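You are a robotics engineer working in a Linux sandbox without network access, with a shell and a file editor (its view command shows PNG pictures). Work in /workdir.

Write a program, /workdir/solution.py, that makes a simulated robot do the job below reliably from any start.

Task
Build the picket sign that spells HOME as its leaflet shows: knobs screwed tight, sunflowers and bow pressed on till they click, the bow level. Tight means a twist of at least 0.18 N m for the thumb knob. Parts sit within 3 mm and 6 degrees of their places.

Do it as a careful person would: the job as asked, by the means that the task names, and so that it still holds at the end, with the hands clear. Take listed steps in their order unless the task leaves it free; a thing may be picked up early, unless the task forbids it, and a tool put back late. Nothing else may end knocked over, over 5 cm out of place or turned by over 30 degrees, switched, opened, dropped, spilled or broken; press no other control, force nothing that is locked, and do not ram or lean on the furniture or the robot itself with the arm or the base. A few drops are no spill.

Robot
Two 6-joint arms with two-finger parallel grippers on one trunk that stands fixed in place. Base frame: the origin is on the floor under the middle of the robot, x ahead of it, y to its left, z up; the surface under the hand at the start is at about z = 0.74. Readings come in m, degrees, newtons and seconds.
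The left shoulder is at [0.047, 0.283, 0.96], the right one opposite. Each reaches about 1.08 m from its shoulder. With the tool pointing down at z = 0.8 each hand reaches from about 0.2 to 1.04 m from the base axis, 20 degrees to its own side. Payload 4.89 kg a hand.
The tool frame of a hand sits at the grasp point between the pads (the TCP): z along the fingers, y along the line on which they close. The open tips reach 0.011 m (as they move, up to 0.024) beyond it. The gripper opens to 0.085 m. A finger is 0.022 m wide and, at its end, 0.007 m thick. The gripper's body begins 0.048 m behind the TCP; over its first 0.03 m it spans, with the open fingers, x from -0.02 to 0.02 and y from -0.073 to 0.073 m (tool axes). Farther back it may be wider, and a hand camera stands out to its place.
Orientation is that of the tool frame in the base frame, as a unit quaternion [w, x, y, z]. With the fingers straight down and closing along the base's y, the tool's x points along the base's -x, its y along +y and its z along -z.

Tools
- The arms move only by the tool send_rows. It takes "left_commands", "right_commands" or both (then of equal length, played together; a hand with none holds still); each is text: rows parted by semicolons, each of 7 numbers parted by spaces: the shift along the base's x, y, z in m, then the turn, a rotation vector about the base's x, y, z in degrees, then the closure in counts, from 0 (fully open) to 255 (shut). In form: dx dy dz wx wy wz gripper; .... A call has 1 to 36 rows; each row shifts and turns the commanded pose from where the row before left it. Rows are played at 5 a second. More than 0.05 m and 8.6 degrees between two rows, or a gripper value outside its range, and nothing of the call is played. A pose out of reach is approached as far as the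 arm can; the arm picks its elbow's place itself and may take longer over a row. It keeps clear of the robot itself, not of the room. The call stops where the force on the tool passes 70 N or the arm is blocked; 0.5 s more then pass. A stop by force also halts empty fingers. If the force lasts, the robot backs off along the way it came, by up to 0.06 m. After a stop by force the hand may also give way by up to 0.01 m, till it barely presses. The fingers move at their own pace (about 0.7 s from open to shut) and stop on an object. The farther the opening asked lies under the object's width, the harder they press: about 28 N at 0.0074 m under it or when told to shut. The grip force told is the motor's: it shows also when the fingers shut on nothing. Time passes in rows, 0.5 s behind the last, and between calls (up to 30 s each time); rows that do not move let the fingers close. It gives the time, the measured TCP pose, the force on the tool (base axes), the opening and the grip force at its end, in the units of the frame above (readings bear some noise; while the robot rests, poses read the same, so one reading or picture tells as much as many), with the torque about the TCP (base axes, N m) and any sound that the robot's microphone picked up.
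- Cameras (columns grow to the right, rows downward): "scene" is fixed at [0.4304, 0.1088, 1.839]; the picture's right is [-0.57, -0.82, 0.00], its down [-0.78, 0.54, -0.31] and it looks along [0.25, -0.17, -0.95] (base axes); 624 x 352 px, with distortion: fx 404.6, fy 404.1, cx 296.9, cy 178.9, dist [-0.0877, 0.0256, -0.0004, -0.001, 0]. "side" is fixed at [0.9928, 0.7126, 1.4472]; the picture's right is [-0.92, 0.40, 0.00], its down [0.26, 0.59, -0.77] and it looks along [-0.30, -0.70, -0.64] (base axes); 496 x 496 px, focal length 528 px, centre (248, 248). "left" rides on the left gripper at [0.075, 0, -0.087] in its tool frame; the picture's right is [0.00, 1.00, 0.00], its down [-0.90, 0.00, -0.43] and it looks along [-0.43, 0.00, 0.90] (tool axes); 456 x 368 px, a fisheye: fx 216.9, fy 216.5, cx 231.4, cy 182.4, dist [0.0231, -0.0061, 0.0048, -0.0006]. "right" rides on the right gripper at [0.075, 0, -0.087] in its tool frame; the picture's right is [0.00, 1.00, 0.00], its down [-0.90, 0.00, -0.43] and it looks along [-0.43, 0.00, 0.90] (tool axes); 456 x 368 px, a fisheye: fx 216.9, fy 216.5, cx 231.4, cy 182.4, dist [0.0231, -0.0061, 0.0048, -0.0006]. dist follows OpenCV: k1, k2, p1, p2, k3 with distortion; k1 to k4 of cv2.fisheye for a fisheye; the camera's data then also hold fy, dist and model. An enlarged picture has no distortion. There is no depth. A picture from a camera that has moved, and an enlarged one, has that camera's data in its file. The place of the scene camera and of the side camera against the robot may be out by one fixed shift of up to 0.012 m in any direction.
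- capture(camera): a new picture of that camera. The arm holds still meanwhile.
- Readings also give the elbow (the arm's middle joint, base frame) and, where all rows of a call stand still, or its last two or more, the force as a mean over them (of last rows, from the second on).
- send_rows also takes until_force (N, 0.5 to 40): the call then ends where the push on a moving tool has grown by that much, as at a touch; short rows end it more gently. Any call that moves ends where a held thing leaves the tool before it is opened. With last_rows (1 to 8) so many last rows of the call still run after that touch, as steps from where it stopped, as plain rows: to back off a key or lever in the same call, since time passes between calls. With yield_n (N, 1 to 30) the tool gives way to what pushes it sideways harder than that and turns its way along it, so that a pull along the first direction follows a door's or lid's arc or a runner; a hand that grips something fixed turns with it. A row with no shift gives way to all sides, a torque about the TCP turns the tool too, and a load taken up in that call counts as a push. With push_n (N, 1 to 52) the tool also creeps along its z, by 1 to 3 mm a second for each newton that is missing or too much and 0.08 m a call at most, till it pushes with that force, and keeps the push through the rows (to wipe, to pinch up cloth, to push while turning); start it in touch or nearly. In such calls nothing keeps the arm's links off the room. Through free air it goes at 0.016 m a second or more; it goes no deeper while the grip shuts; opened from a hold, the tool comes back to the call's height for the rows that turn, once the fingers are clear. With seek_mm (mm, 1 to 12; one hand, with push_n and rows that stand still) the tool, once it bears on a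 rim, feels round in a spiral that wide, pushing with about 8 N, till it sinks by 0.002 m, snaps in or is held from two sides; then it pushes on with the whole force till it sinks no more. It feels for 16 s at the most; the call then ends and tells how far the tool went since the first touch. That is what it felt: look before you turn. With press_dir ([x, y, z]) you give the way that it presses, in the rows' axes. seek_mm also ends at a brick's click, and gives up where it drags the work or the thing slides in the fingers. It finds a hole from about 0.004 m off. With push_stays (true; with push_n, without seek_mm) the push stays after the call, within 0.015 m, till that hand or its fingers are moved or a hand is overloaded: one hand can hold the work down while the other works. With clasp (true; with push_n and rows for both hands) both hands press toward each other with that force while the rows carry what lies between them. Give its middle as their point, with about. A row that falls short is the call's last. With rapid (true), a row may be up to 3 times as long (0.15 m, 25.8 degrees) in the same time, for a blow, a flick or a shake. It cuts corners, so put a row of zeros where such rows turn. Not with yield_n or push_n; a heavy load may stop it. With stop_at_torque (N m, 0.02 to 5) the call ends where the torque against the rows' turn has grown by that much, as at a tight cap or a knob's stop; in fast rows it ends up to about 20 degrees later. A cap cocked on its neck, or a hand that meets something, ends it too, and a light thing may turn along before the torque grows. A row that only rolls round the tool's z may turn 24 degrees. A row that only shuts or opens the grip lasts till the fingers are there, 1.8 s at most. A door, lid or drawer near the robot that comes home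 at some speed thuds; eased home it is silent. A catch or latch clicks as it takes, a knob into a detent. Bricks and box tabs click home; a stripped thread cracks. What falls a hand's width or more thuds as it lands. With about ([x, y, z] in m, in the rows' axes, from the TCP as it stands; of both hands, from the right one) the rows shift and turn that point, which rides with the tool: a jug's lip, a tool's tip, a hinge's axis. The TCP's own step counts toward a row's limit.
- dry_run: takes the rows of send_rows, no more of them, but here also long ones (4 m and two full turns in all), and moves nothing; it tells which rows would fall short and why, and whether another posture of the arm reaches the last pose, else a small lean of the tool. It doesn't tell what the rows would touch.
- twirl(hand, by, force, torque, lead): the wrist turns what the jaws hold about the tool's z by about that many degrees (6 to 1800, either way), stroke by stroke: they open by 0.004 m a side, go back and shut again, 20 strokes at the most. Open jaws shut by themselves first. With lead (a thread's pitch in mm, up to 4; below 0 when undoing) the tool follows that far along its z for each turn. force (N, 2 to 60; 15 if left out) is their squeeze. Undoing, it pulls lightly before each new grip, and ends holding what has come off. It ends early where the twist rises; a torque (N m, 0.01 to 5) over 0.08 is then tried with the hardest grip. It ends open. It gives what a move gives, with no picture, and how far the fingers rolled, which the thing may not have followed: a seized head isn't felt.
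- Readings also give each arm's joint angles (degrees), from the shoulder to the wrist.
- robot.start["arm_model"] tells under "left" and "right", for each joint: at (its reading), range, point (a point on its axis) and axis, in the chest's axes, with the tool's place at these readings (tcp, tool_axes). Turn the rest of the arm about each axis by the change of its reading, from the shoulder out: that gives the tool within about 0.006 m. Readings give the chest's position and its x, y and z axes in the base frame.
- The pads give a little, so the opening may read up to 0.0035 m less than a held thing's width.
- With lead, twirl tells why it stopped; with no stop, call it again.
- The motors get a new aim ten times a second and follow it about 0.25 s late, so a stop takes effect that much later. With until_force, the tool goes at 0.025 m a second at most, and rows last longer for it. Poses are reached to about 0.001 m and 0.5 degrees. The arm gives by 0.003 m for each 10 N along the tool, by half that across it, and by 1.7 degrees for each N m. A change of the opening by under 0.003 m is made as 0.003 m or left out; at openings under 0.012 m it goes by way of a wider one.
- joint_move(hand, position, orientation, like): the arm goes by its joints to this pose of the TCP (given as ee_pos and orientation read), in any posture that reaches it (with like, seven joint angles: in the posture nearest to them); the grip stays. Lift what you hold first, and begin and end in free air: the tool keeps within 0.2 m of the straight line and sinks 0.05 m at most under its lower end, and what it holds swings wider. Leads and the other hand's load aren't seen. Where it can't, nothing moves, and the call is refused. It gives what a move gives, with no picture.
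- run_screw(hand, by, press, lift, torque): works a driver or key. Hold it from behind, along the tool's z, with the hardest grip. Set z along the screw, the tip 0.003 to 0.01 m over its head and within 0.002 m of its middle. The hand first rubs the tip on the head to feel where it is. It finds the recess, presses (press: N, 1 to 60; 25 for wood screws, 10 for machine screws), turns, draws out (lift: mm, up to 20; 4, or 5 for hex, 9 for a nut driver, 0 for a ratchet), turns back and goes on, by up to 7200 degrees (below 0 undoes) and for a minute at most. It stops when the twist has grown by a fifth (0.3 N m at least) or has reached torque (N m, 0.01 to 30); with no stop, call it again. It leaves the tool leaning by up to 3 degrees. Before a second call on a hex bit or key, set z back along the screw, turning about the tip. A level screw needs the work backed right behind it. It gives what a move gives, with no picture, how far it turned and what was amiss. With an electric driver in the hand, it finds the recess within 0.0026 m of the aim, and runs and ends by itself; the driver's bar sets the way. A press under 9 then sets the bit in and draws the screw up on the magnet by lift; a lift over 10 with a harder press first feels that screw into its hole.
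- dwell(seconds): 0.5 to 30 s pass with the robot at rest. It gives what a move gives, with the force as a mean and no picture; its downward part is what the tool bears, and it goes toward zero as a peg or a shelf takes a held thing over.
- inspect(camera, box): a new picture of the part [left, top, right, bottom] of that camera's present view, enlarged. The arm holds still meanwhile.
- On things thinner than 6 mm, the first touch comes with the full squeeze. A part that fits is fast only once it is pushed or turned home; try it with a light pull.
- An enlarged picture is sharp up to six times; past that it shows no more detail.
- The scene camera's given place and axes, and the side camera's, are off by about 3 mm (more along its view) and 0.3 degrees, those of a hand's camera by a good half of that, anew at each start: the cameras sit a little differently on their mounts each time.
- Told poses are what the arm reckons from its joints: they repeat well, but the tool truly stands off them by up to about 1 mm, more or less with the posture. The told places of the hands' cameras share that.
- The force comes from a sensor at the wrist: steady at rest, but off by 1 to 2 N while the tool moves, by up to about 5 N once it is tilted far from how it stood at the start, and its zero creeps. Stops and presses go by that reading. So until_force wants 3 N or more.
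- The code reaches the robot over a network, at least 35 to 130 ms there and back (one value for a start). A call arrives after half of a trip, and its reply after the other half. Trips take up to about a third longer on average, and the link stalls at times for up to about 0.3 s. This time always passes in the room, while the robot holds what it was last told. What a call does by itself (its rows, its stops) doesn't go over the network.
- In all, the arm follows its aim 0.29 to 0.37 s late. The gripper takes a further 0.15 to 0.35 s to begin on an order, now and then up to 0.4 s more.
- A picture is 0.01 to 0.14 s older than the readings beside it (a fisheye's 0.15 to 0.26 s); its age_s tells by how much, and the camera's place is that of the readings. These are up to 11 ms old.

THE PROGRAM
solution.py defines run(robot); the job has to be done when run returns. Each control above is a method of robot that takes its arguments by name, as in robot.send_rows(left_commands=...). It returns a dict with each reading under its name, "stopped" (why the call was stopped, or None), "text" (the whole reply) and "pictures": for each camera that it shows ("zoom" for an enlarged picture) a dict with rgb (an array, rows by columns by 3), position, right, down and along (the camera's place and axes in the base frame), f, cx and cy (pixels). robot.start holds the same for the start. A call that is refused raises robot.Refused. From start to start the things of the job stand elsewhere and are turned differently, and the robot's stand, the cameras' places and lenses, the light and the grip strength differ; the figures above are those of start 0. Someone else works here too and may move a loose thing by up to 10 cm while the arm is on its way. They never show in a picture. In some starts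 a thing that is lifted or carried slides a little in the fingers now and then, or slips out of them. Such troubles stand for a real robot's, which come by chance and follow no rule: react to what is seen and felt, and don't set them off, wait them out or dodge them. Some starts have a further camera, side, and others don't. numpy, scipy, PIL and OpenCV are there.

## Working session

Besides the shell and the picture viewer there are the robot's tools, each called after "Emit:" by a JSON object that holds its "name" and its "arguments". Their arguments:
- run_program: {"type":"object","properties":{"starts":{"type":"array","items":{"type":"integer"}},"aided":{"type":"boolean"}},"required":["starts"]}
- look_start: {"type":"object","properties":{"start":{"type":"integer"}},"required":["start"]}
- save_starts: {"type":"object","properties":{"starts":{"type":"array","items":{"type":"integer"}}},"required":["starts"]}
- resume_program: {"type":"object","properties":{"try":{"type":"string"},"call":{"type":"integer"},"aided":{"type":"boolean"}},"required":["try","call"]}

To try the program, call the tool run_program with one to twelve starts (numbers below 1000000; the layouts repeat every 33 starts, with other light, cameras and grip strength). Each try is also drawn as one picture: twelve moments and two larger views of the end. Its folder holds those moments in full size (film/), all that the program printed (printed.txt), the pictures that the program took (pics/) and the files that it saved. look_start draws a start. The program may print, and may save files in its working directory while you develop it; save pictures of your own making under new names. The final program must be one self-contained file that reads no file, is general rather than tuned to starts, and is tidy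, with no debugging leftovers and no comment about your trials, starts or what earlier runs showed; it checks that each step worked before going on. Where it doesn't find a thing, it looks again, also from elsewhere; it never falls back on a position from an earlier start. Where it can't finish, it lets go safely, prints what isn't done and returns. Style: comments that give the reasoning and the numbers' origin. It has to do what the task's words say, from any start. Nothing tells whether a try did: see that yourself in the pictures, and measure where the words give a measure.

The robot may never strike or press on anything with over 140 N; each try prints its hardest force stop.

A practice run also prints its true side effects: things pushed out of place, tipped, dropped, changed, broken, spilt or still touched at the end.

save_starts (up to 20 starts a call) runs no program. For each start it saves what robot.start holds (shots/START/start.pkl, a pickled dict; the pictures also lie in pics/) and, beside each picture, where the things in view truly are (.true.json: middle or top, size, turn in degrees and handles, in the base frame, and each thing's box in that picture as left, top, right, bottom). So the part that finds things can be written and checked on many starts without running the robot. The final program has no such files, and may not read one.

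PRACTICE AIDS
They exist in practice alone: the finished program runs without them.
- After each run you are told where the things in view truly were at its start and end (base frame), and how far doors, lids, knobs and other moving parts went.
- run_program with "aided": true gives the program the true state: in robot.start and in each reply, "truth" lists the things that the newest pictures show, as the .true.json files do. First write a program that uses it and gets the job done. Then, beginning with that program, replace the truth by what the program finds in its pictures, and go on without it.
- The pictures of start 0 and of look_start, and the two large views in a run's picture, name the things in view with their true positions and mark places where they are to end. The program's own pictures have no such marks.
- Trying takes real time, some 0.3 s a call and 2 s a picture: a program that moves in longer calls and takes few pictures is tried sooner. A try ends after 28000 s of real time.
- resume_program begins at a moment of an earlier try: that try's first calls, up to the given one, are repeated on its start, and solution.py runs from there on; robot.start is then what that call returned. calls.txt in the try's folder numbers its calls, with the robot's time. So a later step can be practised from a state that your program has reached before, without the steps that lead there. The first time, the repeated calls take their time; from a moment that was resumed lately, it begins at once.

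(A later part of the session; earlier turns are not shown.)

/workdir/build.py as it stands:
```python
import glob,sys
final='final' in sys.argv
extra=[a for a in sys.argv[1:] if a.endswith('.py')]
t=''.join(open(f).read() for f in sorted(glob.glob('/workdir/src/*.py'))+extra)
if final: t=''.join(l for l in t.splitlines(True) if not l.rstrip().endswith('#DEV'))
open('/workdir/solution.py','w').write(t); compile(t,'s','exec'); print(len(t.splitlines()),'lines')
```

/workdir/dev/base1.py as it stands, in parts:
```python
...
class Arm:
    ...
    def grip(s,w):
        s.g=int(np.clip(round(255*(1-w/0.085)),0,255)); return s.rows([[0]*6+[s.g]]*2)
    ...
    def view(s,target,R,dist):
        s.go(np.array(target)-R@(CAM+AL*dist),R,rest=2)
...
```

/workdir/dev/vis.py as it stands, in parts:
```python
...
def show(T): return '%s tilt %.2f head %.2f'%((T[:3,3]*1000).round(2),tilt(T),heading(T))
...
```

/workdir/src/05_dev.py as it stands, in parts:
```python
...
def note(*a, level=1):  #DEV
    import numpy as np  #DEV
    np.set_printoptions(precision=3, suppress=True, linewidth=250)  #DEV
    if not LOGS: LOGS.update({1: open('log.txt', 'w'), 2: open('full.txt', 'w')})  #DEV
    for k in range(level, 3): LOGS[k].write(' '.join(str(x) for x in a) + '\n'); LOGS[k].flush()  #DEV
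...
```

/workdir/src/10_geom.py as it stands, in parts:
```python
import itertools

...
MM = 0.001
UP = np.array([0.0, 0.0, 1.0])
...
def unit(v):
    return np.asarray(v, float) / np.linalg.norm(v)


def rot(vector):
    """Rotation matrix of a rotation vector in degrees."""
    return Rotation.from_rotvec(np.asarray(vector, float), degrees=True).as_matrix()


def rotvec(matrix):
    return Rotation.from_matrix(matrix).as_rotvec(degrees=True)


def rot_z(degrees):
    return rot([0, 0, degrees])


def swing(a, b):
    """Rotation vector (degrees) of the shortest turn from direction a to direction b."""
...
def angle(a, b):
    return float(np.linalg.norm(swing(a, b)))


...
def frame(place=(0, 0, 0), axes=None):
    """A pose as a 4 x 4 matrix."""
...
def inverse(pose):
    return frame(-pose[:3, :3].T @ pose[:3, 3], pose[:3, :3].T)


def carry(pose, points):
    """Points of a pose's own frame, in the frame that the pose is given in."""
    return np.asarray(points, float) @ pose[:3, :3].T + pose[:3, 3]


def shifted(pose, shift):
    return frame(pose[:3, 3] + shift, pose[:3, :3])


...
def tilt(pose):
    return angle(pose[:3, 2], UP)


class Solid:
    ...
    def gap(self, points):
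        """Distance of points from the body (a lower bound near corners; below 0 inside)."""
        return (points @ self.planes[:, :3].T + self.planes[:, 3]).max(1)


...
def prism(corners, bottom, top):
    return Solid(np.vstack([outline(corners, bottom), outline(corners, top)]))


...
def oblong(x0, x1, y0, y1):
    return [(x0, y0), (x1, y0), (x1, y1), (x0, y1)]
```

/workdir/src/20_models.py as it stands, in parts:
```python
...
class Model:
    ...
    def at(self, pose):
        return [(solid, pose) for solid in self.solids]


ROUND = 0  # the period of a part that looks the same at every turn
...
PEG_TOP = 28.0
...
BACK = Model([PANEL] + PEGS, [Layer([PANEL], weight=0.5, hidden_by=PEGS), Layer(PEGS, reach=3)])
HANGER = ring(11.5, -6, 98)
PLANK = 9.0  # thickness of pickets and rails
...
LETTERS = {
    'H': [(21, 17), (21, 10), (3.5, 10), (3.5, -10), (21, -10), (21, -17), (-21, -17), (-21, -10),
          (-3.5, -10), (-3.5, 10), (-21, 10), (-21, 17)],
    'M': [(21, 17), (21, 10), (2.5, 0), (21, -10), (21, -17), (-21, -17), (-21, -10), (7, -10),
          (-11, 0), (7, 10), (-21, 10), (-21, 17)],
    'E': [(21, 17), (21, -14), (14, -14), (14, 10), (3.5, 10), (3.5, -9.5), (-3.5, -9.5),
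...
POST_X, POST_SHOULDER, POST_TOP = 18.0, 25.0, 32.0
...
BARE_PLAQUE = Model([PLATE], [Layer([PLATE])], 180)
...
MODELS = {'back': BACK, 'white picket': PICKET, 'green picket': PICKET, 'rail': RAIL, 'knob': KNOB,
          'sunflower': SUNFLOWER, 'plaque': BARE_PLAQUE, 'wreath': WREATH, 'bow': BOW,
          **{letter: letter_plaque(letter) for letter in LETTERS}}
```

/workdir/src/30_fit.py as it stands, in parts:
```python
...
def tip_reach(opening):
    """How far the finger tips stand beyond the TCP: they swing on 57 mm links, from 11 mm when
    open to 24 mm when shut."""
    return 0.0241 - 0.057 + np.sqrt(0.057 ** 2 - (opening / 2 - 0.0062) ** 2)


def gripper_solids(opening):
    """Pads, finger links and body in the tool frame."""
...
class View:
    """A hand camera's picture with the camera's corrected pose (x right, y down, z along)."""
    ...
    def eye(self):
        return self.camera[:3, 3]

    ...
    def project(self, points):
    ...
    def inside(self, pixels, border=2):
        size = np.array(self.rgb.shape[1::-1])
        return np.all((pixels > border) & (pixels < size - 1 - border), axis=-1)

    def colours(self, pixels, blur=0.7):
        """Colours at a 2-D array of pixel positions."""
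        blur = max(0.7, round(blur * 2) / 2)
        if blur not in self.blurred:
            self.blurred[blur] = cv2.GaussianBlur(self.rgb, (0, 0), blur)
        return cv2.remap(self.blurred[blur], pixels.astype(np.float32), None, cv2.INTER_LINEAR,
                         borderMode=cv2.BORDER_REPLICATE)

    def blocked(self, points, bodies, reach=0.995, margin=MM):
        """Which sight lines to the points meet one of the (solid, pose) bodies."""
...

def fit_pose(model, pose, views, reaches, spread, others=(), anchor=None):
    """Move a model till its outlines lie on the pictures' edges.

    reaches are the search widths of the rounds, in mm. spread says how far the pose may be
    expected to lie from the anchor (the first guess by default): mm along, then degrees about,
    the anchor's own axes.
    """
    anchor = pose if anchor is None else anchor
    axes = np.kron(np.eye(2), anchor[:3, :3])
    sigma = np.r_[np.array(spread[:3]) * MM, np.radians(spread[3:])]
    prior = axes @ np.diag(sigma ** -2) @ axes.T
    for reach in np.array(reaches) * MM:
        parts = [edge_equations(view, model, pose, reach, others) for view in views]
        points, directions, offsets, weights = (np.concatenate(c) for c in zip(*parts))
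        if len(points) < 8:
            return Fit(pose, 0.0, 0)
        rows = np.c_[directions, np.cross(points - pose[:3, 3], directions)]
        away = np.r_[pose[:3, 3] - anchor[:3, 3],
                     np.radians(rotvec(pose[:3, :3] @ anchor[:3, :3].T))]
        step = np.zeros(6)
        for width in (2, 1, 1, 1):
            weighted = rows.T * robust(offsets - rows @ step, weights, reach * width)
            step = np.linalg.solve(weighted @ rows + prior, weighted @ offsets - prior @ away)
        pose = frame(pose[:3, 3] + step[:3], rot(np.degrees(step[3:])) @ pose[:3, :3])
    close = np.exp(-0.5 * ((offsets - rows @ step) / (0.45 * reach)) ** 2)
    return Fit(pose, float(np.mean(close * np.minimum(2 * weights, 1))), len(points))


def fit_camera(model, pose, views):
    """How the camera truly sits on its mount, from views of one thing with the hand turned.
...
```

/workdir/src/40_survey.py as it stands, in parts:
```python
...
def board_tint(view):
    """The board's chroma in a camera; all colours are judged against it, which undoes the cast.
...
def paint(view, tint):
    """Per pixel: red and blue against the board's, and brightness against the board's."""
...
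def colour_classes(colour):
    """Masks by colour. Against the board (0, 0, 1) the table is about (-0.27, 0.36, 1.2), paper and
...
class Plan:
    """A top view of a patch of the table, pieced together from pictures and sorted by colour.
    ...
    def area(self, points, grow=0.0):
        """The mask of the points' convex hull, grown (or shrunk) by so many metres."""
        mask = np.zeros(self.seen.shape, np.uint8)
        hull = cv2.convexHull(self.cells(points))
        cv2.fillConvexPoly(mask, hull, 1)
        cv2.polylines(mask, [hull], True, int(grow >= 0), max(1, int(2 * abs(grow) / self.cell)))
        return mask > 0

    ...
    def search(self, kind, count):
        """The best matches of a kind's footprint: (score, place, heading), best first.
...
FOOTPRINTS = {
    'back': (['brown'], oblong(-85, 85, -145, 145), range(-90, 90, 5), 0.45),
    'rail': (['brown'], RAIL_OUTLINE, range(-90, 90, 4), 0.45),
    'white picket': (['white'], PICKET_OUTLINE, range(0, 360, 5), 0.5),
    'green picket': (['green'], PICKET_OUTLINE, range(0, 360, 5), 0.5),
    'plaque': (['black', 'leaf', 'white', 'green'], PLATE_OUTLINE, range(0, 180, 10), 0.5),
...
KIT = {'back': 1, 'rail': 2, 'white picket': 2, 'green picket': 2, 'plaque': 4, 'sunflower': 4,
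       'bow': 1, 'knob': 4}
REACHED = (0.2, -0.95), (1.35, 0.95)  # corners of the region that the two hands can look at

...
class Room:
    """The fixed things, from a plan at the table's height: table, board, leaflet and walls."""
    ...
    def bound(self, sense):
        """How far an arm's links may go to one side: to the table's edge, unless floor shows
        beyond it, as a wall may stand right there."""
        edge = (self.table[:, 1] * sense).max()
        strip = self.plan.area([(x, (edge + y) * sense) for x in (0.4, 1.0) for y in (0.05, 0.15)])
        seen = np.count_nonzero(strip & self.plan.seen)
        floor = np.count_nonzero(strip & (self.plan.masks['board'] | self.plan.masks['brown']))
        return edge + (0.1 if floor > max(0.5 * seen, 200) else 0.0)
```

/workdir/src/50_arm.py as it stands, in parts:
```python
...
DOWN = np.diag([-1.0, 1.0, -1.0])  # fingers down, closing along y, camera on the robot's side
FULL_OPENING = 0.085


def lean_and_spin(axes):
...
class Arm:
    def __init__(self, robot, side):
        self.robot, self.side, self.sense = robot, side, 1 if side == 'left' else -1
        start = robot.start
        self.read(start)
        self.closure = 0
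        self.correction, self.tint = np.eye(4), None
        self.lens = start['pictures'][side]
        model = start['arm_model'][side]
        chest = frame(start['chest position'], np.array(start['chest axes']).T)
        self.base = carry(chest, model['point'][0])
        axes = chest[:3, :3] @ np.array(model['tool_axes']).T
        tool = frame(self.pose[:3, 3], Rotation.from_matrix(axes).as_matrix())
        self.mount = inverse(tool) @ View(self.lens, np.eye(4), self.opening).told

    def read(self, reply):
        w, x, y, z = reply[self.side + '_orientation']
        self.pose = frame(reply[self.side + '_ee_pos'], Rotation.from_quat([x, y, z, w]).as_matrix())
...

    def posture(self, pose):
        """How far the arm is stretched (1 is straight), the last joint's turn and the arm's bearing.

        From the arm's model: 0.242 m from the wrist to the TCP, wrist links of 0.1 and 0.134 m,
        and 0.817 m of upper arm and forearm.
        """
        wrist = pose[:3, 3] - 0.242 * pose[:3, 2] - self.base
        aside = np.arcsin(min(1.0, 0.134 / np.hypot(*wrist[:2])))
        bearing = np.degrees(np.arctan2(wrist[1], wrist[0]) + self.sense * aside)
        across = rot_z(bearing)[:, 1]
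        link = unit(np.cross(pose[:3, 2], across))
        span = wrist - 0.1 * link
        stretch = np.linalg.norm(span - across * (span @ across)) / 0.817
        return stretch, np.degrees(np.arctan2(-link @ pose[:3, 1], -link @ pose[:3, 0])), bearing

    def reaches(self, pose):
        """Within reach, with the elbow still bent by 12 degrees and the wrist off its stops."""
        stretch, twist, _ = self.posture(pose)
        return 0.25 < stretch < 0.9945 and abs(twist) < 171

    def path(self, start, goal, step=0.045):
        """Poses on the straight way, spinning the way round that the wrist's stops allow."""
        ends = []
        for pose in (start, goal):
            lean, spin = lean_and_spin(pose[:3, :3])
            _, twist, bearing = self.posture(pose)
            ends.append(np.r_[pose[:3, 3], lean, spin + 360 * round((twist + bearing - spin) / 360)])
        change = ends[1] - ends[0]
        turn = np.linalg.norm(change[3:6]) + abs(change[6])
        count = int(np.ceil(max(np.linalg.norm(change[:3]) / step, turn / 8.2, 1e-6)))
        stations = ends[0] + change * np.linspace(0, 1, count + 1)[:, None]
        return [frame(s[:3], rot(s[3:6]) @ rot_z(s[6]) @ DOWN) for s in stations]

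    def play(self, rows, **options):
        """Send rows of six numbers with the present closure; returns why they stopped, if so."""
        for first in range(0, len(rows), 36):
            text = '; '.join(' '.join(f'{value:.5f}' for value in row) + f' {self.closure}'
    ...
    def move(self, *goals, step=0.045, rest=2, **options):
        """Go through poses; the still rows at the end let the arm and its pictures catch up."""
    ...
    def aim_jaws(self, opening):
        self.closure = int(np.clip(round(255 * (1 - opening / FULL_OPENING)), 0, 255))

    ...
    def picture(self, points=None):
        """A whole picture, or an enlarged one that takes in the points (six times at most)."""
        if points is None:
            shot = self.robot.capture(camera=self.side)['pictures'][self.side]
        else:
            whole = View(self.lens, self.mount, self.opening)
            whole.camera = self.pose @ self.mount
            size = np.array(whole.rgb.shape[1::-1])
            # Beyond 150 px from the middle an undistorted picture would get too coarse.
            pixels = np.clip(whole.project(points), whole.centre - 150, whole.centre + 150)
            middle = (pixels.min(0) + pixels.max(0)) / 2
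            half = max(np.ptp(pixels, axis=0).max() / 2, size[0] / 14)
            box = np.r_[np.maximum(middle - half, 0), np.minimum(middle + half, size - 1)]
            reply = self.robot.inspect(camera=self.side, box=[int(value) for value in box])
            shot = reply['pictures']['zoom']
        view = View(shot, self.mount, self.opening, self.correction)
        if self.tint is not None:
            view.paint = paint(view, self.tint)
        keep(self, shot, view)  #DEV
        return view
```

```bash
cd /workdir && python3 - <<'EOF'
t=open('src/30_fit.py').read()
t=t.replace("def fit_pose(model, pose, views, reaches, spread, others=(), anchor=None):","def fit_pose(model, pose, views, reaches, spread, others=(), anchor=None, axes=None):")
t=t.replace('''    the anchor's own axes.
''','''    the given axes (the anchor's own by default).
''').replace("axes = np.kron(np.eye(2), anchor[:3, :3])","axes = np.kron(np.eye(2), anchor[:3, :3] if axes is None else axes)")
open('src/30_fit.py','w').write(t)
t=open('src/50_arm.py').read()
t=t.replace('''        self.mount = inverse(tool) @ View(self.lens, np.eye(4), self.opening).told
''','''        self.mount = inverse(tool) @ View(self.lens, np.eye(4), self.opening).told
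        # Till the room has been seen, no link goes farther out than the shoulder already stands.
        self.bound = self.sense * self.base[1] + LINK_ROOM
''')
t=t.replace("FULL_OPENING = 0.085\n","FULL_OPENING = 0.085\nLINK_ROOM = 0.07  # the wrist's housing stands about 0.06 m out from the forearm's line\n")
a=t.index("    def posture("); b=t.index("    def path(")
t=t[:a]+'''    def posture(self, pose):
        """How far the arm is stretched (1 is straight), the last joint's turn, the arm's bearing,
        and how far out to its side the forearm's end stands.

        From the arm's model: 0.242 m from the wrist to the TCP, wrist links of 0.1 and 0.134 m,
        and 0.817 m of upper arm and forearm.
        """
        wrist = pose[:3, 3] - 0.242 * pose[:3, 2] - self.base
        aside = np.arcsin(min(1.0, 0.134 / np.hypot(*wrist[:2])))
        bearing = np.arctan2(wrist[1], wrist[0]) + self.sense * aside
        across = np.array([-np.sin(bearing), np.cos(bearing), 0.0])
        link = unit(np.cross(pose[:3, 2], across))
        span = wrist - 0.1 * link
        span -= across * (span @ across)
        return (np.linalg.norm(span) / 0.817, np.degrees(np.arctan2(-link @ pose[:3, 1], -link @ pose[:3, 0])),
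                np.degrees(bearing), self.sense * (self.base[1] + span[1]) + LINK_ROOM)

    def reaches(self, pose):
        """Within reach, with the elbow still bent by 12 degrees, the wrist off its stops and the
        forearm off the wall."""
        stretch, twist, _, out = self.posture(pose)
        return 0.25 < stretch < 0.9945 and abs(twist) < 170 and out <= self.bound

    def nearest(self, pose):
        """The pose, drawn in from the end of the arm's reach and from the wall as far as needed."""
        for _ in range(200):
            stretch, _, bearing, out = self.posture(pose)
            if stretch > 0.9945:
                pose = shifted(pose, -0.003 * rot_z(bearing)[:, 0])
            elif out > self.bound:
                pose = shifted(pose, [0, -0.003 * self.sense, 0])
            else:
                break
        return pose

'''+t[b:]
t=t.replace("_, twist, bearing = self.posture(pose)","_, twist, bearing, _ = self.posture(pose)")
t=t.replace('''        if self.tint is not None:
            view.paint = paint(view, self.tint)
''','''        self.tint = self.tint or board_tint(view)
        view.paint = paint(view, self.tint)
''')
open('src/50_arm.py','w').write(t)
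EOF
cat > src/55_grasp.py <<'EOF'


# ---------------------------------------------------------------- grasps

class Part:
    """A piece of the kit. A plaque's name is known only once it has been read."""

    def __init__(self, kind, pose):
        self.kind, self.name, self.pose = kind, kind, pose
        self.failed = []  # grasps that didn't work

    @property
    def model(self):
        return MODELS[self.name]

    @property
    def bodies(self):
        return self.model.at(self.pose)

    @property
    def middle(self):
        return carry(self.pose, self.model.middle)

    def surround(self, margin):
        """Points round the part, for framing a picture."""
        corners = carry(self.pose, self.model.corners)
        return np.vstack([corners + margin * way for way in np.vstack([np.eye(3), -np.eye(3)])])


class Grip:
    """How a kind is held, in mm and degrees.

    widths: the part's width for each spin of the jaws (0 closes along the part's y).
    middle, tips: the heights of the gripped faces' middle and of the finger tips.
    offsets: how far along the jaws' faces the grip may lie from the part's middle.
    pitch: how far the tool may lean about its closing line and still mount the part.
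    entry: how far over its place the part first meets what it goes onto.
    """

    def __init__(self, widths, middle, tips, offsets, pitch, entry):
        self.widths, self.middle, self.tips = widths, middle, tips
        self.offsets, self.pitch, self.entry = offsets, pitch, entry * MM


EVERY_WAY = range(0, 360, 30)
PICKET_GRIP = Grip({0: 52, 180: 52}, 5, 2.2, (0, -20, 20, -40, 40), 20, PEG_TOP)
GRIPS = {
    'white picket': PICKET_GRIP,
    'green picket': PICKET_GRIP,
    'rail': Grip({90: 26, 270: 26}, 5, 2.2, (0, -15, 15, -66, 66), 30, PEG_TOP - PLANK),
    'knob': Grip(dict.fromkeys(EVERY_WAY, 27.2), 10.5, 4, (0,), 0, PEG_TOP - 2 * PLANK),
    'sunflower': Grip(dict.fromkeys(EVERY_WAY, 37), 15, 7, (0,), 10, PEG_TOP - 2 * PLANK),
    'plaque': Grip({0: 50, 180: 50, 90: 56, 270: 56}, 9, 5, (0, -10, 10), 20, 7),
    'bow': Grip({90: 11.4, 270: 11.4, 0: 46, 180: 46}, 6, 2.2, (0,), 10, POST_TOP - POST_SHOULDER),
}


class Grasp:
    """One way to hold a part; tool is the tool's pose in the part's frame."""

    def __init__(self, grip, spin, pitch, offset):
        self.spin, self.pitch, self.offset = spin, pitch, offset
        self.width = grip.widths[spin] * MM
        self.cost = abs(pitch) / 10 + abs(offset) / 30
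        axes = rot_z(spin) @ rot([0, pitch, 0]) @ DOWN
        # A leaning pad's corner, 11 mm from its middle, mustn't come lower than upright tips do.
        lean = np.radians(abs(pitch))
        depth = (grip.middle - grip.tips - 9 * np.sin(lean)) / np.cos(lean) * MM
        centre = rot_z(spin) @ [offset * MM, 0, grip.middle * MM]
        self.tool = frame(centre - axes[:, 2] * (tip_reach(self.width) - depth), axes)


@functools.lru_cache(maxsize=None)
def hand_cloud(opening_mm):
    """Points on the fingers, the gripper's body, the camera and the wrist, in the tool frame."""
    solids = gripper_solids(opening_mm * MM) + [
        prism(oblong(20, 100, -25, 25), -76, -135), prism(oblong(-55, 55, -55, 55), -140, -300)]
    points = []
    for solid in solids:
        faces = ConvexHull(solid.corners).simplices
        for edge in {tuple(sorted(pair)) for face in faces for pair in itertools.combinations(face, 2)}:
            a, b = solid.corners[list(edge)]
            count = int(np.linalg.norm(a - b) / max(0.004, solid.radius / 5)) + 2
            points.append(np.linspace(a, b, count))
    return np.unique(np.vstack(points).round(5), axis=0)


def clearance(points, bodies, far=0.03):
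    """The least distance from the points to the (solid, pose) bodies, up to far."""
    least = far
    for solid, pose in bodies:
        near = np.linalg.norm(points - carry(pose, solid.middle), axis=1) < solid.radius + least
        if near.any():
            least = min(least, solid.gap(carry(inverse(pose), points[near])).min())
    return least


def hand_at(pose, opening):
    return carry(pose, hand_cloud(round(opening / MM)))


def alike(pose, model):
    """The poses in which a part looks the same as in this one."""
    return [pose @ frame(axes=rot_z(turn)) for turn in range(0, 360, model.period or 30)]


def lean_of(tool):
    return angle(tool[:3, 2], -UP)


class Carry:
    """A plan to bring a part somewhere: the arm, its grasp, how far the jaws open round the part,
    and the part's pose at the end."""

    def __init__(self, arm, grasp, opening, goal, cost):
        self.arm, self.grasp, self.opening, self.goal, self.cost = arm, grasp, opening, goal, cost
EOF
sed -i 's/^import itertools$/import functools\nimport itertools/' src/10_geom.py
cat > src/60_scene.py <<'EOF'


# ---------------------------------------------------------------- what lies where

CARRY_Z = 0.865  # TCP height on the way: what is held passes 25 mm over the tallest part
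WIDE = (12, 9, 6, 4, 3, 2, 2, 1.4, 1, 1)  # search widths (mm) from a rough guess
CLOSE = (3, 2, 1.4, 1, 1)  # and from a good one
FLAT = (15, 15, 6, 0.2, 0.2, 20)  # spreads of a part that lies flat
FREE = (15, 15, 15, 25, 25, 20)  # and of one that leans on something


class Unfinished(Exception):
    """The job can't go on; the text says why."""


def coverage(view, part, others=()):
    """The share of the part's place in a picture that has the part's colours."""
    spread = np.random.default_rng(0)
    corners = part.model.solids[0].corners
    pairs = corners[spread.integers(len(corners), size=(400, 2))]
    share = spread.random((400, 1))
    points = pairs[:, 0] * share + pairs[:, 1] * (1 - share)
    points = carry(part.pose, 0.9 * points + 0.1 * corners.mean(0))
    pixels = view.project(points)
    seen = view.inside(pixels) & ~view.blocked(points, view.gripper + list(others))
    if np.count_nonzero(seen) < 20:
        return 0.0
    columns, rows = np.round(pixels[seen]).astype(int).T
    classes = colour_classes(view.paint[rows, columns])
    return float(np.any([classes[name] for name in FOOTPRINTS[part.kind][0]], 0).mean())


def face_colours(views, pose, height, half=24):
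    """A plaque's face as the pictures show it, at a millimetre a cell."""
    steps = np.arange(-half, half + 1)
    points = carry(pose, np.stack(np.broadcast_arrays(steps[:, None], steps[None], height), -1) * MM)
    return np.mean([cv2.remap(view.paint, view.project(points).astype(np.float32), None,
                              cv2.INTER_LINEAR) for view in views], 0)


def read_plaque(views, pose):
    """Which plaque this is and which way is up: the name and the pose turned to match."""
    turns = [pose @ frame(axes=rot_z(turn)) for turn in (0, 90, 180, 270)]
    leafy = colour_classes(face_colours(views, pose, 22))
    if np.mean(leafy['leaf'] | leafy['green']) > 0.25:
        # The post is bare wood, the only thing on the wreath that is redder than the board's shade.
        spot = frame((POST_X * MM, 0, 0))
        redness = [face_colours(views, turned @ spot, POST_SHOULDER, 4)[..., 0].mean()
                   for turned in turns]
        note('      wreath', np.array(redness))  #DEV
        return 'wreath', turns[int(np.argmax(redness))]
    scores = {}
    for letter, corners in LETTERS.items():
        stencil = np.zeros((43, 43), np.float32)
        cv2.fillPoly(stencil, [np.round((np.array(corners)[:, ::-1] + 21) * 2).astype(np.int32)], 1,
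                     shift=1)
        for index, turned in enumerate(turns):
            face = face_colours(views, turned, 16)[..., 2]
            scores[letter, index] = cv2.matchTemplate(face, stencil, cv2.TM_CCOEFF_NORMED).max()
    letter, index = max(scores, key=scores.get)
    note('      letters', {l: round(float(max(v for k, v in scores.items() if k[0] == l)), 2) for l in LETTERS})  #DEV
    return (letter, turns[index]) if scores[letter, index] > 0.5 else ('plaque', pose)


class Scene:
    """The robot's picture of the table, and the looking and travelling that keep it true."""

    def __init__(self, robot):
        self.robot = robot
        self.arms = [Arm(robot, 'left'), Arm(robot, 'right')]
        self.room, self.back = None, None
        self.loose, self.mounted = [], []
        self.held = None  # the part in a hand, with its pose in the tool frame

    def others(self, part=None):
        """The bodies of everything but this part."""
        parts = [self.back] + self.loose + self.mounted
        return [body for other in parts if other is not part for body in other.bodies]

    # ---- getting about

    def park(self, arm):
        goal = arm.nearest(frame([0.42, 0.52 * arm.sense, 1.02], DOWN))
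        if np.linalg.norm((arm.pose - goal)[:3, 3]) > 0.02:
            self.go(arm, goal)

    def off_leaflet(self, arm, pose):
        points = hand_at(pose, arm.opening)
        if self.held:
            points = np.vstack([points, carry(pose @ self.held[1], self.held[0].model.corners)])
        return clearance(points, self.room.leaflet if self.room else [])

    def standoff(self, arm, pose):
        """A pose to look from: this one, drawn back till it is in reach and off the leaflet."""
        pose = arm.nearest(pose)
        for _ in range(40):
            if self.off_leaflet(arm, pose) > 0.02:
                break
            pose = arm.nearest(shifted(pose, -0.01 * self.room.leaflet[0][1][:3, 0]))
        return pose

    def go(self, arm, goal):
        """Up to the carrying height, across and down; round the leaflet's front if it is near."""
        start, end = (arm.nearest(shifted(pose, UP * max(0, CARRY_Z - pose[2, 3])))
                      for pose in (arm.pose, goal))
        route = [start, end]
        if min(self.off_leaflet(arm, pose) for pose in arm.path(start, end, 0.02)) < 0.012:
            foot = self.room.leaflet[0][1]
            # 0.13 m in front of the foot, the hand and its camera can spin freely.
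            route[1:1] = [arm.nearest(shifted(pose, -foot[:3, 0] * max(
                0, carry(inverse(foot), pose[:3, 3])[0] + 0.13))) for pose in (start, end)]
        stopped = arm.move(*route, goal)
        if stopped:
            raise Unfinished(f'the {arm.side} arm met something on its way')

    def travel(self, arm, goal):
        """Bring one arm to a pose, with the other one out of its way."""
        self.park(self.arms[arm is self.arms[0]])
        self.go(arm, goal)

    def arm_for(self, part):
        return self.arms[int(part.middle[1] < self.back.pose[1, 3])]

    # ---- finding the parts

    def sweep(self, x, spin):
        """Whole pictures from along the table, each arm taking its half."""
        views = []
        for arm in self.arms:
            own = []
            for out in np.array([0.08, 0.27, 0.46]) * arm.sense - 0.04:
                self.travel(arm, arm.nearest(frame([x, out, 1.03], rot_z(spin * arm.sense) @ DOWN)))
                own.append(arm.picture())
                if self.room is None:
                    arm.bound = max(arm.bound, Room(own).bound(arm.sense))
            views += own
        return views

    def survey(self):
        """Find the fixed things and all parts that aren't mounted yet."""
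        views = []
        for attempt in range(3):
            # First from over the middle; then from the near edge, where the floor is no backdrop.
            near = self.room.table[:, 0].min() if self.room else 0.45
            views += self.sweep(*[(0.72, 90), (near + 0.05, 0), (near + 0.2, 0)][attempt])
            if self.room is None:
                room = Room(views)
                if room.board is None or (not room.leaflet and attempt < 2):
                    continue
                self.room = room
            if self.take_stock(views):
                return
        if self.back is None:
            raise Unfinished("the sign's back wasn't found")

    def take_stock(self, views):
        """List the loose parts; tells whether the kit is complete."""
        plan = Plan(views, self.room.table.min(0), self.room.table.max(0), 0.002, room=self.room)
        for part in self.mounted + [self.back] * bool(self.mounted):
            plan.open &= ~plan.area(part.surround(0.004))
        self.loose, complete = [], True
        for kind, count in KIT.items():
            count -= sum(part.kind == kind for part in self.mounted) + (kind == 'back' and bool(self.mounted))
            matches = plan.search(kind, count) if count else []
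            complete &= len(matches) == count
            note('  stock', kind, [(round(float(s), 2), (p[:2] * 1000).round().tolist(), float(h)) for s, p, h in matches])  #DEV
            for _, place, turn in matches:
                part = Part(kind, frame(place - UP * TOPS[kind] * MM, rot_z(turn)))
                if kind == 'back':
                    self.back = part
                else:
                    self.loose.append(part)
        return complete

    def calibrate(self, arm):
        """Fit the camera's mount and the back's pose to views from all round the back."""
        views = []
        bearing = arm.posture(frame(self.back.middle, DOWN))[2]
        for spin, pitch in ((0, 0), (75, 0), (150, 0), (0, 20), (-75, 0), (-150, 0)):
            axes = rot_z(spin + bearing) @ rot([0, pitch, 0]) @ DOWN
            pose = frame(self.back.middle - 0.13 * axes[:, 2], axes)
            self.travel(arm, self.standoff(arm, pose))
            views.append(arm.picture(self.back.surround(0.01)))
        pose = fit_pose(BACK, self.back.pose, views, WIDE[:5], FLAT).pose
        arm.correction, pose = fit_camera(BACK, pose, views)
        # The brass hanger marks the sign's top: it is yellower than the board on the other side.
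        ends = alike(pose, BARE_PLAQUE)
        blues = [np.mean([view.paint[tuple(np.round(pixel[::-1]).astype(int))][1] for view in views
                          for pixel in view.project(carry(end, HANGER)) if view.inside(pixel)])
                 for end in ends]
        self.back.pose = ends[int(np.argmin(blues))]
        arm.back_z = pose[2, 3]
        note('calibrated', arm.side, arm.correction[:3, 3] * 1000, rotvec(arm.correction[:3, :3]), show(self.back.pose), np.array(blues), [round(fit_pose(BACK, pose, [v], (1,), (.01,) * 6).share, 2) for v in views])  #DEV

    def refind(self, part, view):
        """Search a wide picture for a part, which someone may have moved by up to 0.1 m."""
        half = 0.115 + part.model.radius
        plan = Plan([view], part.middle[:2] - half, part.middle[:2] + half, 0.0015, room=self.room)
        for other in [self.back] + self.loose + self.mounted:
            if other is not part and set(FOOTPRINTS[other.kind][0]) & set(FOOTPRINTS[part.kind][0]):
                plan.open &= ~plan.area(carry(other.pose, other.model.corners), 0.003)
        matches = plan.search(part.kind, 1)
        note('    refind', [(round(float(s), 2), ((p - part.middle)[:2] * 1000).round().tolist(), float(h)) for s, p, h in matches])  #DEV
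        for _, place, turn in matches:
            part.name = part.kind
            part.pose = frame(place - UP * TOPS[part.kind] * MM, rot_z(turn))
        return bool(matches)

    def locate(self, part):
        """Measure a loose part's pose from three sides; gives the pictures, or None if it's gone."""
        arm = self.arm_for(part)
        if arm.opening < 0.06:
            arm.aim_jaws(FULL_OPENING)
        self.travel(arm, self.standoff(arm, frame(part.middle + [0, 0, 0.16], DOWN)))
        wide = arm.picture()
        if not self.refind(part, wide):
            return None
        views, height = [wide], max(0.1, part.model.radius)
        for offset in ([-0.04, 0.06 * arm.sense, height], [0.04, -0.06 * arm.sense, height]):
            self.travel(arm, self.standoff(arm, frame(part.middle + offset, DOWN)))
            views.append(arm.picture(part.surround(0.012)))
        fit = self.best_pose(part, views)
        if part.kind == 'plaque':
            part.name, part.pose = read_plaque(views[1:], fit.pose)
            fit = self.best_pose(part, views, [part.pose])
        part.pose = fit.pose
        covered = min(coverage(view, part, self.others(part)) for view in views)
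        note('  located', part.name, show(part.pose), 'share %.2f covered %.2f' % (fit.share, covered), 'views', views[0].number)  #DEV
        return views if covered > 0.4 else None

    def best_pose(self, part, views, guesses=None):
        """The part's pose: flat, unless a leaning one fits clearly better."""
        model, others = part.model, self.others(part)
        if guesses is None:
            guesses = [part.pose]
            if part.kind == 'plaque':  # nearly square, so the colour search may have it crosswise
                guesses.append(part.pose @ frame(axes=rot_z(90)))
        level = [frame(guess[:3, 3], rot(swing(guess[:3, 2], UP)) @ guess[:3, :3]) for guess in guesses]
        flat = max((fit_pose(model, guess, views, WIDE, FLAT, others) for guess in level),
                   key=lambda fit: fit.share)
        middle = frame(model.middle)
        lean = 40 if model.period == ROUND else 10
        guesses = guesses + [flat.pose @ middle @ frame(axes=rot(lean * way)) @ inverse(middle)
                             for way in np.vstack([np.eye(3)[:2], -np.eye(3)[:2]])]
        free = max((fit_pose(model, guess, views, WIDE, FREE, others) for guess in guesses),
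                   key=lambda fit: fit.share)
        note('      flat %.2f' % flat.share, show(flat.pose), 'free %.2f' % free.share, show(free.pose))  #DEV
        part.flat = free.share < flat.share + 0.05 or tilt(free.pose) < 1.5
        return flat if part.flat else free
EOF
python3 - <<'EOF'
t=open('/workdir/src/40_survey.py').read()
t=t.replace("REACHED = ","""TOPS = {'back': 2, 'rail': 6, 'white picket': 6, 'green picket': 6, 'plaque': 14, 'sunflower': 14,
        'bow': 14, 'knob': 14}  # how far (mm) a kind's origin usually lies under the plan
REACHED = """)
t=t.replace('''        edge = (self.table''','''        if self.table is None:
            return 0.0
        edge = (self.table''')
open('/workdir/src/40_survey.py','w').write(t)
EOF
cat > dev/x_look.py <<'EOF'
def run(robot):
    sc=Scene(robot)
    for a in sc.arms: sc.park(a)
    sc.survey()
    note('bounds',[a.bound for a in sc.arms])
    for a in sc.arms[::-1]: sc.calibrate(a)
    for p in sorted(sc.loose,key=lambda p:-p.middle[1]):
        note(p.kind); sc.locate(p)
    pickle.dump([(p.name,p.pose) for p in sc.loose+[sc.back]],open('parts.pkl','wb'))
EOF
python3 build.py dev/x_look.py
```

```text
1242 lines
```

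Emit:
{"name": "run_program", "arguments": {"starts": [1,4,6,8]}}

```text
start 1: the program ran to its end; ended at 258 s after 155 calls; force stops 0; side effects: none; picture: runs/008_start1/film.png
truly, at the start (base frame, m): sign back middle [0.647, 0.021, 0.769], turned -90.0 degrees; white picket middle [0.598, 0.424, 0.765], turned 82.0 degrees; green picket middle [0.607, 0.324, 0.765], turned -98.0 degrees; white picket middle [0.593, -0.279, 0.765], turned -90.0 degrees; green picket middle [0.692, -0.398, 0.761], turned -86.0 degrees; cross rail middle [0.493, 0.021, 0.761], turned -90.0 degrees; cross rail middle [0.796, 0.021, 0.761], turned -90.0 degrees; letter h plaque middle [0.766, 0.321, 0.757], turned -90.0 degrees; wreath plaque middle [0.766, 0.406, 0.765], turned -90.0 degrees; letter m plaque middle [0.869, -0.224, 0.748], turned -88.0 degrees; letter e plaque middle [0.894, -0.36, 0.748], turned 109.0 degrees; thumb knob middle [0.487, 0.191, 0.758], turned -173.0 degrees; sunflower button middle [0.62, 0.203, 0.759], turned 75.0 degrees; thumb knob middle [0.571, 0.231, 0.758], turned -90.0 degrees; sunflower button middle [0.691, 0.247, 0.759], turned -12.0 degrees; thumb knob middle [0.606, -0.174, 0.758], turned 158.0 degrees
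truly, at the end (base frame, m): sign back middle [0.647, 0.021, 0.769], turned -90.0 degrees; white picket middle [0.598, 0.424, 0.765], turned 82.0 degrees; green picket middle [0.607, 0.324, 0.765], turned -98.0 degrees; white picket middle [0.593, -0.279, 0.765], turned -90.0 degrees; green picket middle [0.692, -0.398, 0.761], turned -86.0 degrees; cross rail middle [0.493, 0.021, 0.761], turned -90.0 degrees; cross rail middle [0.796, 0.021, 0.761], turned -90.0 degrees; letter h plaque middle [0.766, 0.321, 0.757], turned -90.0 degrees; wreath plaque middle [0.766, 0.406, 0.765], turned -90.0 degrees; letter m plaque middle [0.869, -0.224, 0.748], turned -88.0 degrees; letter e plaque middle [0.894, -0.36, 0.748], turned 109.0 degrees; thumb knob middle [0.487, 0.191, 0.758], turned -173.0 degrees; sunflower button middle [0.62, 0.203, 0.759], turned 75.0 degrees; thumb knob middle [0.571, 0.231, 0.758], turned -90.0 degrees; sunflower button middle [0.691, 0.247, 0.759], turned -12.0 degrees; thumb knob middle [0.606, -0.174, 0.758], turned 158.0 degrees

start 4: the program ran to its end; ended at 251 s after 155 calls; force stops 0; side effects: none; picture: runs/008_start4/film.png
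truly, at the start (base frame, m): sign back middle [0.7, 0.035, 0.769], turned -90.0 degrees; white picket middle [0.609, 0.431, 0.765], turned 80.0 degrees; green picket middle [0.646, 0.335, 0.765], turned -90.0 degrees; white picket middle [0.703, -0.26, 0.765], turned -103.0 degrees; green picket middle [0.719, -0.37, 0.765], turned -84.0 degrees; cross rail middle [0.547, 0.035, 0.761], turned -90.0 degrees; cross rail middle [0.85, 0.035, 0.761], turned -90.0 degrees; letter h plaque middle [0.82, 0.335, 0.757], turned -90.0 degrees; wreath plaque middle [0.855, 0.42, 0.765], turned -63.0 degrees; letter m plaque middle [0.886, -0.367, 0.755], turned -81.0 degrees; letter e plaque middle [1.026, -0.208, 0.748], turned -26.0 degrees; thumb knob middle [0.557, 0.256, 0.758], turned -2.0 degrees; sunflower button middle [0.696, 0.253, 0.759], turned -4.0 degrees; thumb knob middle [0.55, 0.212, 0.758], turned -26.0 degrees; sunflower button middle [0.755, 0.245, 0.759], turned -90.0 degrees; thumb knob middle [0.523, -0.15, 0.758], turned 71.0 degrees
truly, at the end (base frame, m): sign back middle [0.7, 0.035, 0.769], turned -90.0 degrees; white picket middle [0.609, 0.431, 0.765], turned 80.0 degrees; green picket middle [0.646, 0.335, 0.765], turned -90.0 degrees; white picket middle [0.703, -0.26, 0.765], turned -103.0 degrees; green picket middle [0.719, -0.37, 0.765], turned -84.0 degrees; cross rail middle [0.547, 0.035, 0.761], turned -90.0 degrees; cross rail middle [0.85, 0.035, 0.761], turned -90.0 degrees; letter h plaque middle [0.82, 0.335, 0.757], turned -90.0 degrees; wreath plaque middle [0.855, 0.42, 0.765], turned -63.0 degrees; letter m plaque middle [0.886, -0.367, 0.755], turned -81.0 degrees; letter e plaque middle [1.026, -0.208, 0.748],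 turned -26.0 degrees; thumb knob middle [0.557, 0.256, 0.758], turned -2.0 degrees; sunflower button middle [0.696, 0.253, 0.759], turned -4.0 degrees; thumb knob middle [0.55, 0.212, 0.758], turned -26.0 degrees; sunflower button middle [0.755, 0.245, 0.759], turned -90.0 degrees; thumb knob middle [0.523, -0.15, 0.758], turned 71.0 degrees

start 6: the program ran to its end; ended at 262 s after 169 calls; force stops 0; side effects: none; picture: runs/008_start6/film.png
truly, at the start (base frame, m): sign back middle [0.7, -0.015, 0.769], turned -90.0 degrees; white picket middle [0.663, 0.373, 0.765], turned 90.0 degrees; green picket middle [0.647, 0.285, 0.765], turned -90.0 degrees; white picket middle [0.646, -0.315, 0.765], turned -90.0 degrees; green picket middle [0.646, -0.4, 0.765], turned -90.0 degrees; cross rail middle [0.547, -0.015, 0.761], turned -90.0 degrees; cross rail middle [0.85, -0.015, 0.761], turned -90.0 degrees; letter h plaque middle [0.82, 0.285, 0.757], turned -90.0 degrees; wreath plaque middle [0.88, 0.38, 0.764], turned 142.0 degrees; letter m plaque middle [0.823, -0.224, 0.757], turned 152.0 degrees; letter e plaque middle [0.888, -0.424, 0.755], turned 44.0 degrees; thumb knob middle [0.507, 0.278, 0.753], turned 176.0 degrees; sunflower button middle [0.628, 0.171, 0.759], turned 5.0 degrees; thumb knob middle [0.55, 0.228, 0.758], turned 100.0 degrees; sunflower button middle [0.755, 0.195, 0.759], turned -90.0 degrees; thumb knob middle [0.537, -0.206, 0.758], turned 85.0 degrees
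truly, at the end (base frame, m): sign back middle [0.7, -0.015, 0.769], turned -90.0 degrees; white picket middle [0.663, 0.373, 0.765], turned 90.0 degrees; green picket middle [0.647, 0.285, 0.765], turned -90.0 degrees; white picket middle [0.646, -0.315, 0.765], turned -90.0 degrees; green picket middle [0.646, -0.4, 0.765], turned -90.0 degrees; cross rail middle [0.547, -0.015, 0.761], turned -90.0 degrees; cross rail middle [0.85, -0.015, 0.761], turned -90.0 degrees; letter h plaque middle [0.82, 0.285, 0.757], turned -90.0 degrees; wreath plaque middle [0.918, 0.317, 0.756], turned 99.0 degrees; letter m plaque middle [0.823, -0.224, 0.757], turned 152.0 degrees; letter e plaque middle [0.888, -0.424, 0.755], turned 44.0 degrees; thumb knob middle [0.507, 0.278, 0.753], turned 176.0 degrees; sunflower button middle [0.628, 0.171, 0.759], turned 5.0 degrees; thumb knob middle [0.55, 0.228, 0.758], turned 100.0 degrees; sunflower button middle [0.755, 0.195, 0.759], turned -90.0 degrees; thumb knob middle [0.537, -0.206, 0.758], turned 85.0 degrees

start 8: the program ran to its end; ended at 279 s after 173 calls; force stops 0; side effects: none; picture: runs/008_start8/film.png
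truly, at the start (base frame, m): sign back middle [0.8, -0.065, 0.769], turned -90.0 degrees; white picket middle [0.747, 0.32, 0.765], turned -90.0 degrees; green picket middle [0.747, 0.235, 0.765], turned -90.0 degrees; white picket middle [0.746, -0.365, 0.765], turned -90.0 degrees; green picket middle [0.776, -0.491, 0.761], turned -52.0 degrees; cross rail middle [0.647, -0.065, 0.761], turned -90.0 degrees; cross rail middle [0.95, -0.065, 0.761], turned -90.0 degrees; letter h plaque middle [0.921, 0.226, 0.757], turned 9.0 degrees; wreath plaque middle [0.942, 0.311, 0.765], turned 58.0 degrees; letter m plaque middle [0.996, -0.482, 0.754], turned -65.0 degrees; letter e plaque middle [0.958, -0.304, 0.757], turned 94.0 degrees; thumb knob middle [0.721, 0.157, 0.758], turned -65.0 degrees; sunflower button middle [0.79, 0.145, 0.759], turned -90.0 degrees; thumb knob middle [0.606, 0.178, 0.753], turned 134.0 degrees; sunflower button middle [0.855, 0.145, 0.759], turned -90.0 degrees; thumb knob middle [0.617, -0.309, 0.758], turned -116.0 degrees
truly, at the end (base frame, m): sign back middle [0.8, -0.065, 0.769], turned -90.0 degrees; white picket middle [0.747, 0.32, 0.765], turned -90.0 degrees; green picket middle [0.747, 0.235, 0.765], turned -90.0 degrees; white picket middle [0.746, -0.365, 0.765], turned -90.0 degrees; green picket middle [0.776, -0.491, 0.761], turned -52.0 degrees; cross rail middle [0.647, -0.065, 0.761], turned -90.0 degrees; cross rail middle [0.95, -0.065, 0.761], turned -90.0 degrees; letter h plaque middle [0.921, 0.226, 0.757], turned 9.0 degrees; wreath plaque middle [0.942, 0.311, 0.765], turned 58.0 degrees; letter m plaque middle [0.996, -0.482, 0.754], turned -65.0 degrees; letter e plaque middle [0.958, -0.304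, 0.757], turned 94.0 degrees; thumb knob middle [0.721, 0.157, 0.758], turned -65.0 degrees; sunflower button middle [0.79, 0.145, 0.759], turned -90.0 degrees; thumb knob middle [0.606, 0.178, 0.753], turned 134.0 degrees; sunflower button middle [0.855, 0.145, 0.759], turned -90.0 degrees; thumb knob middle [0.617, -0.309, 0.758], turned -116.0 degrees
```

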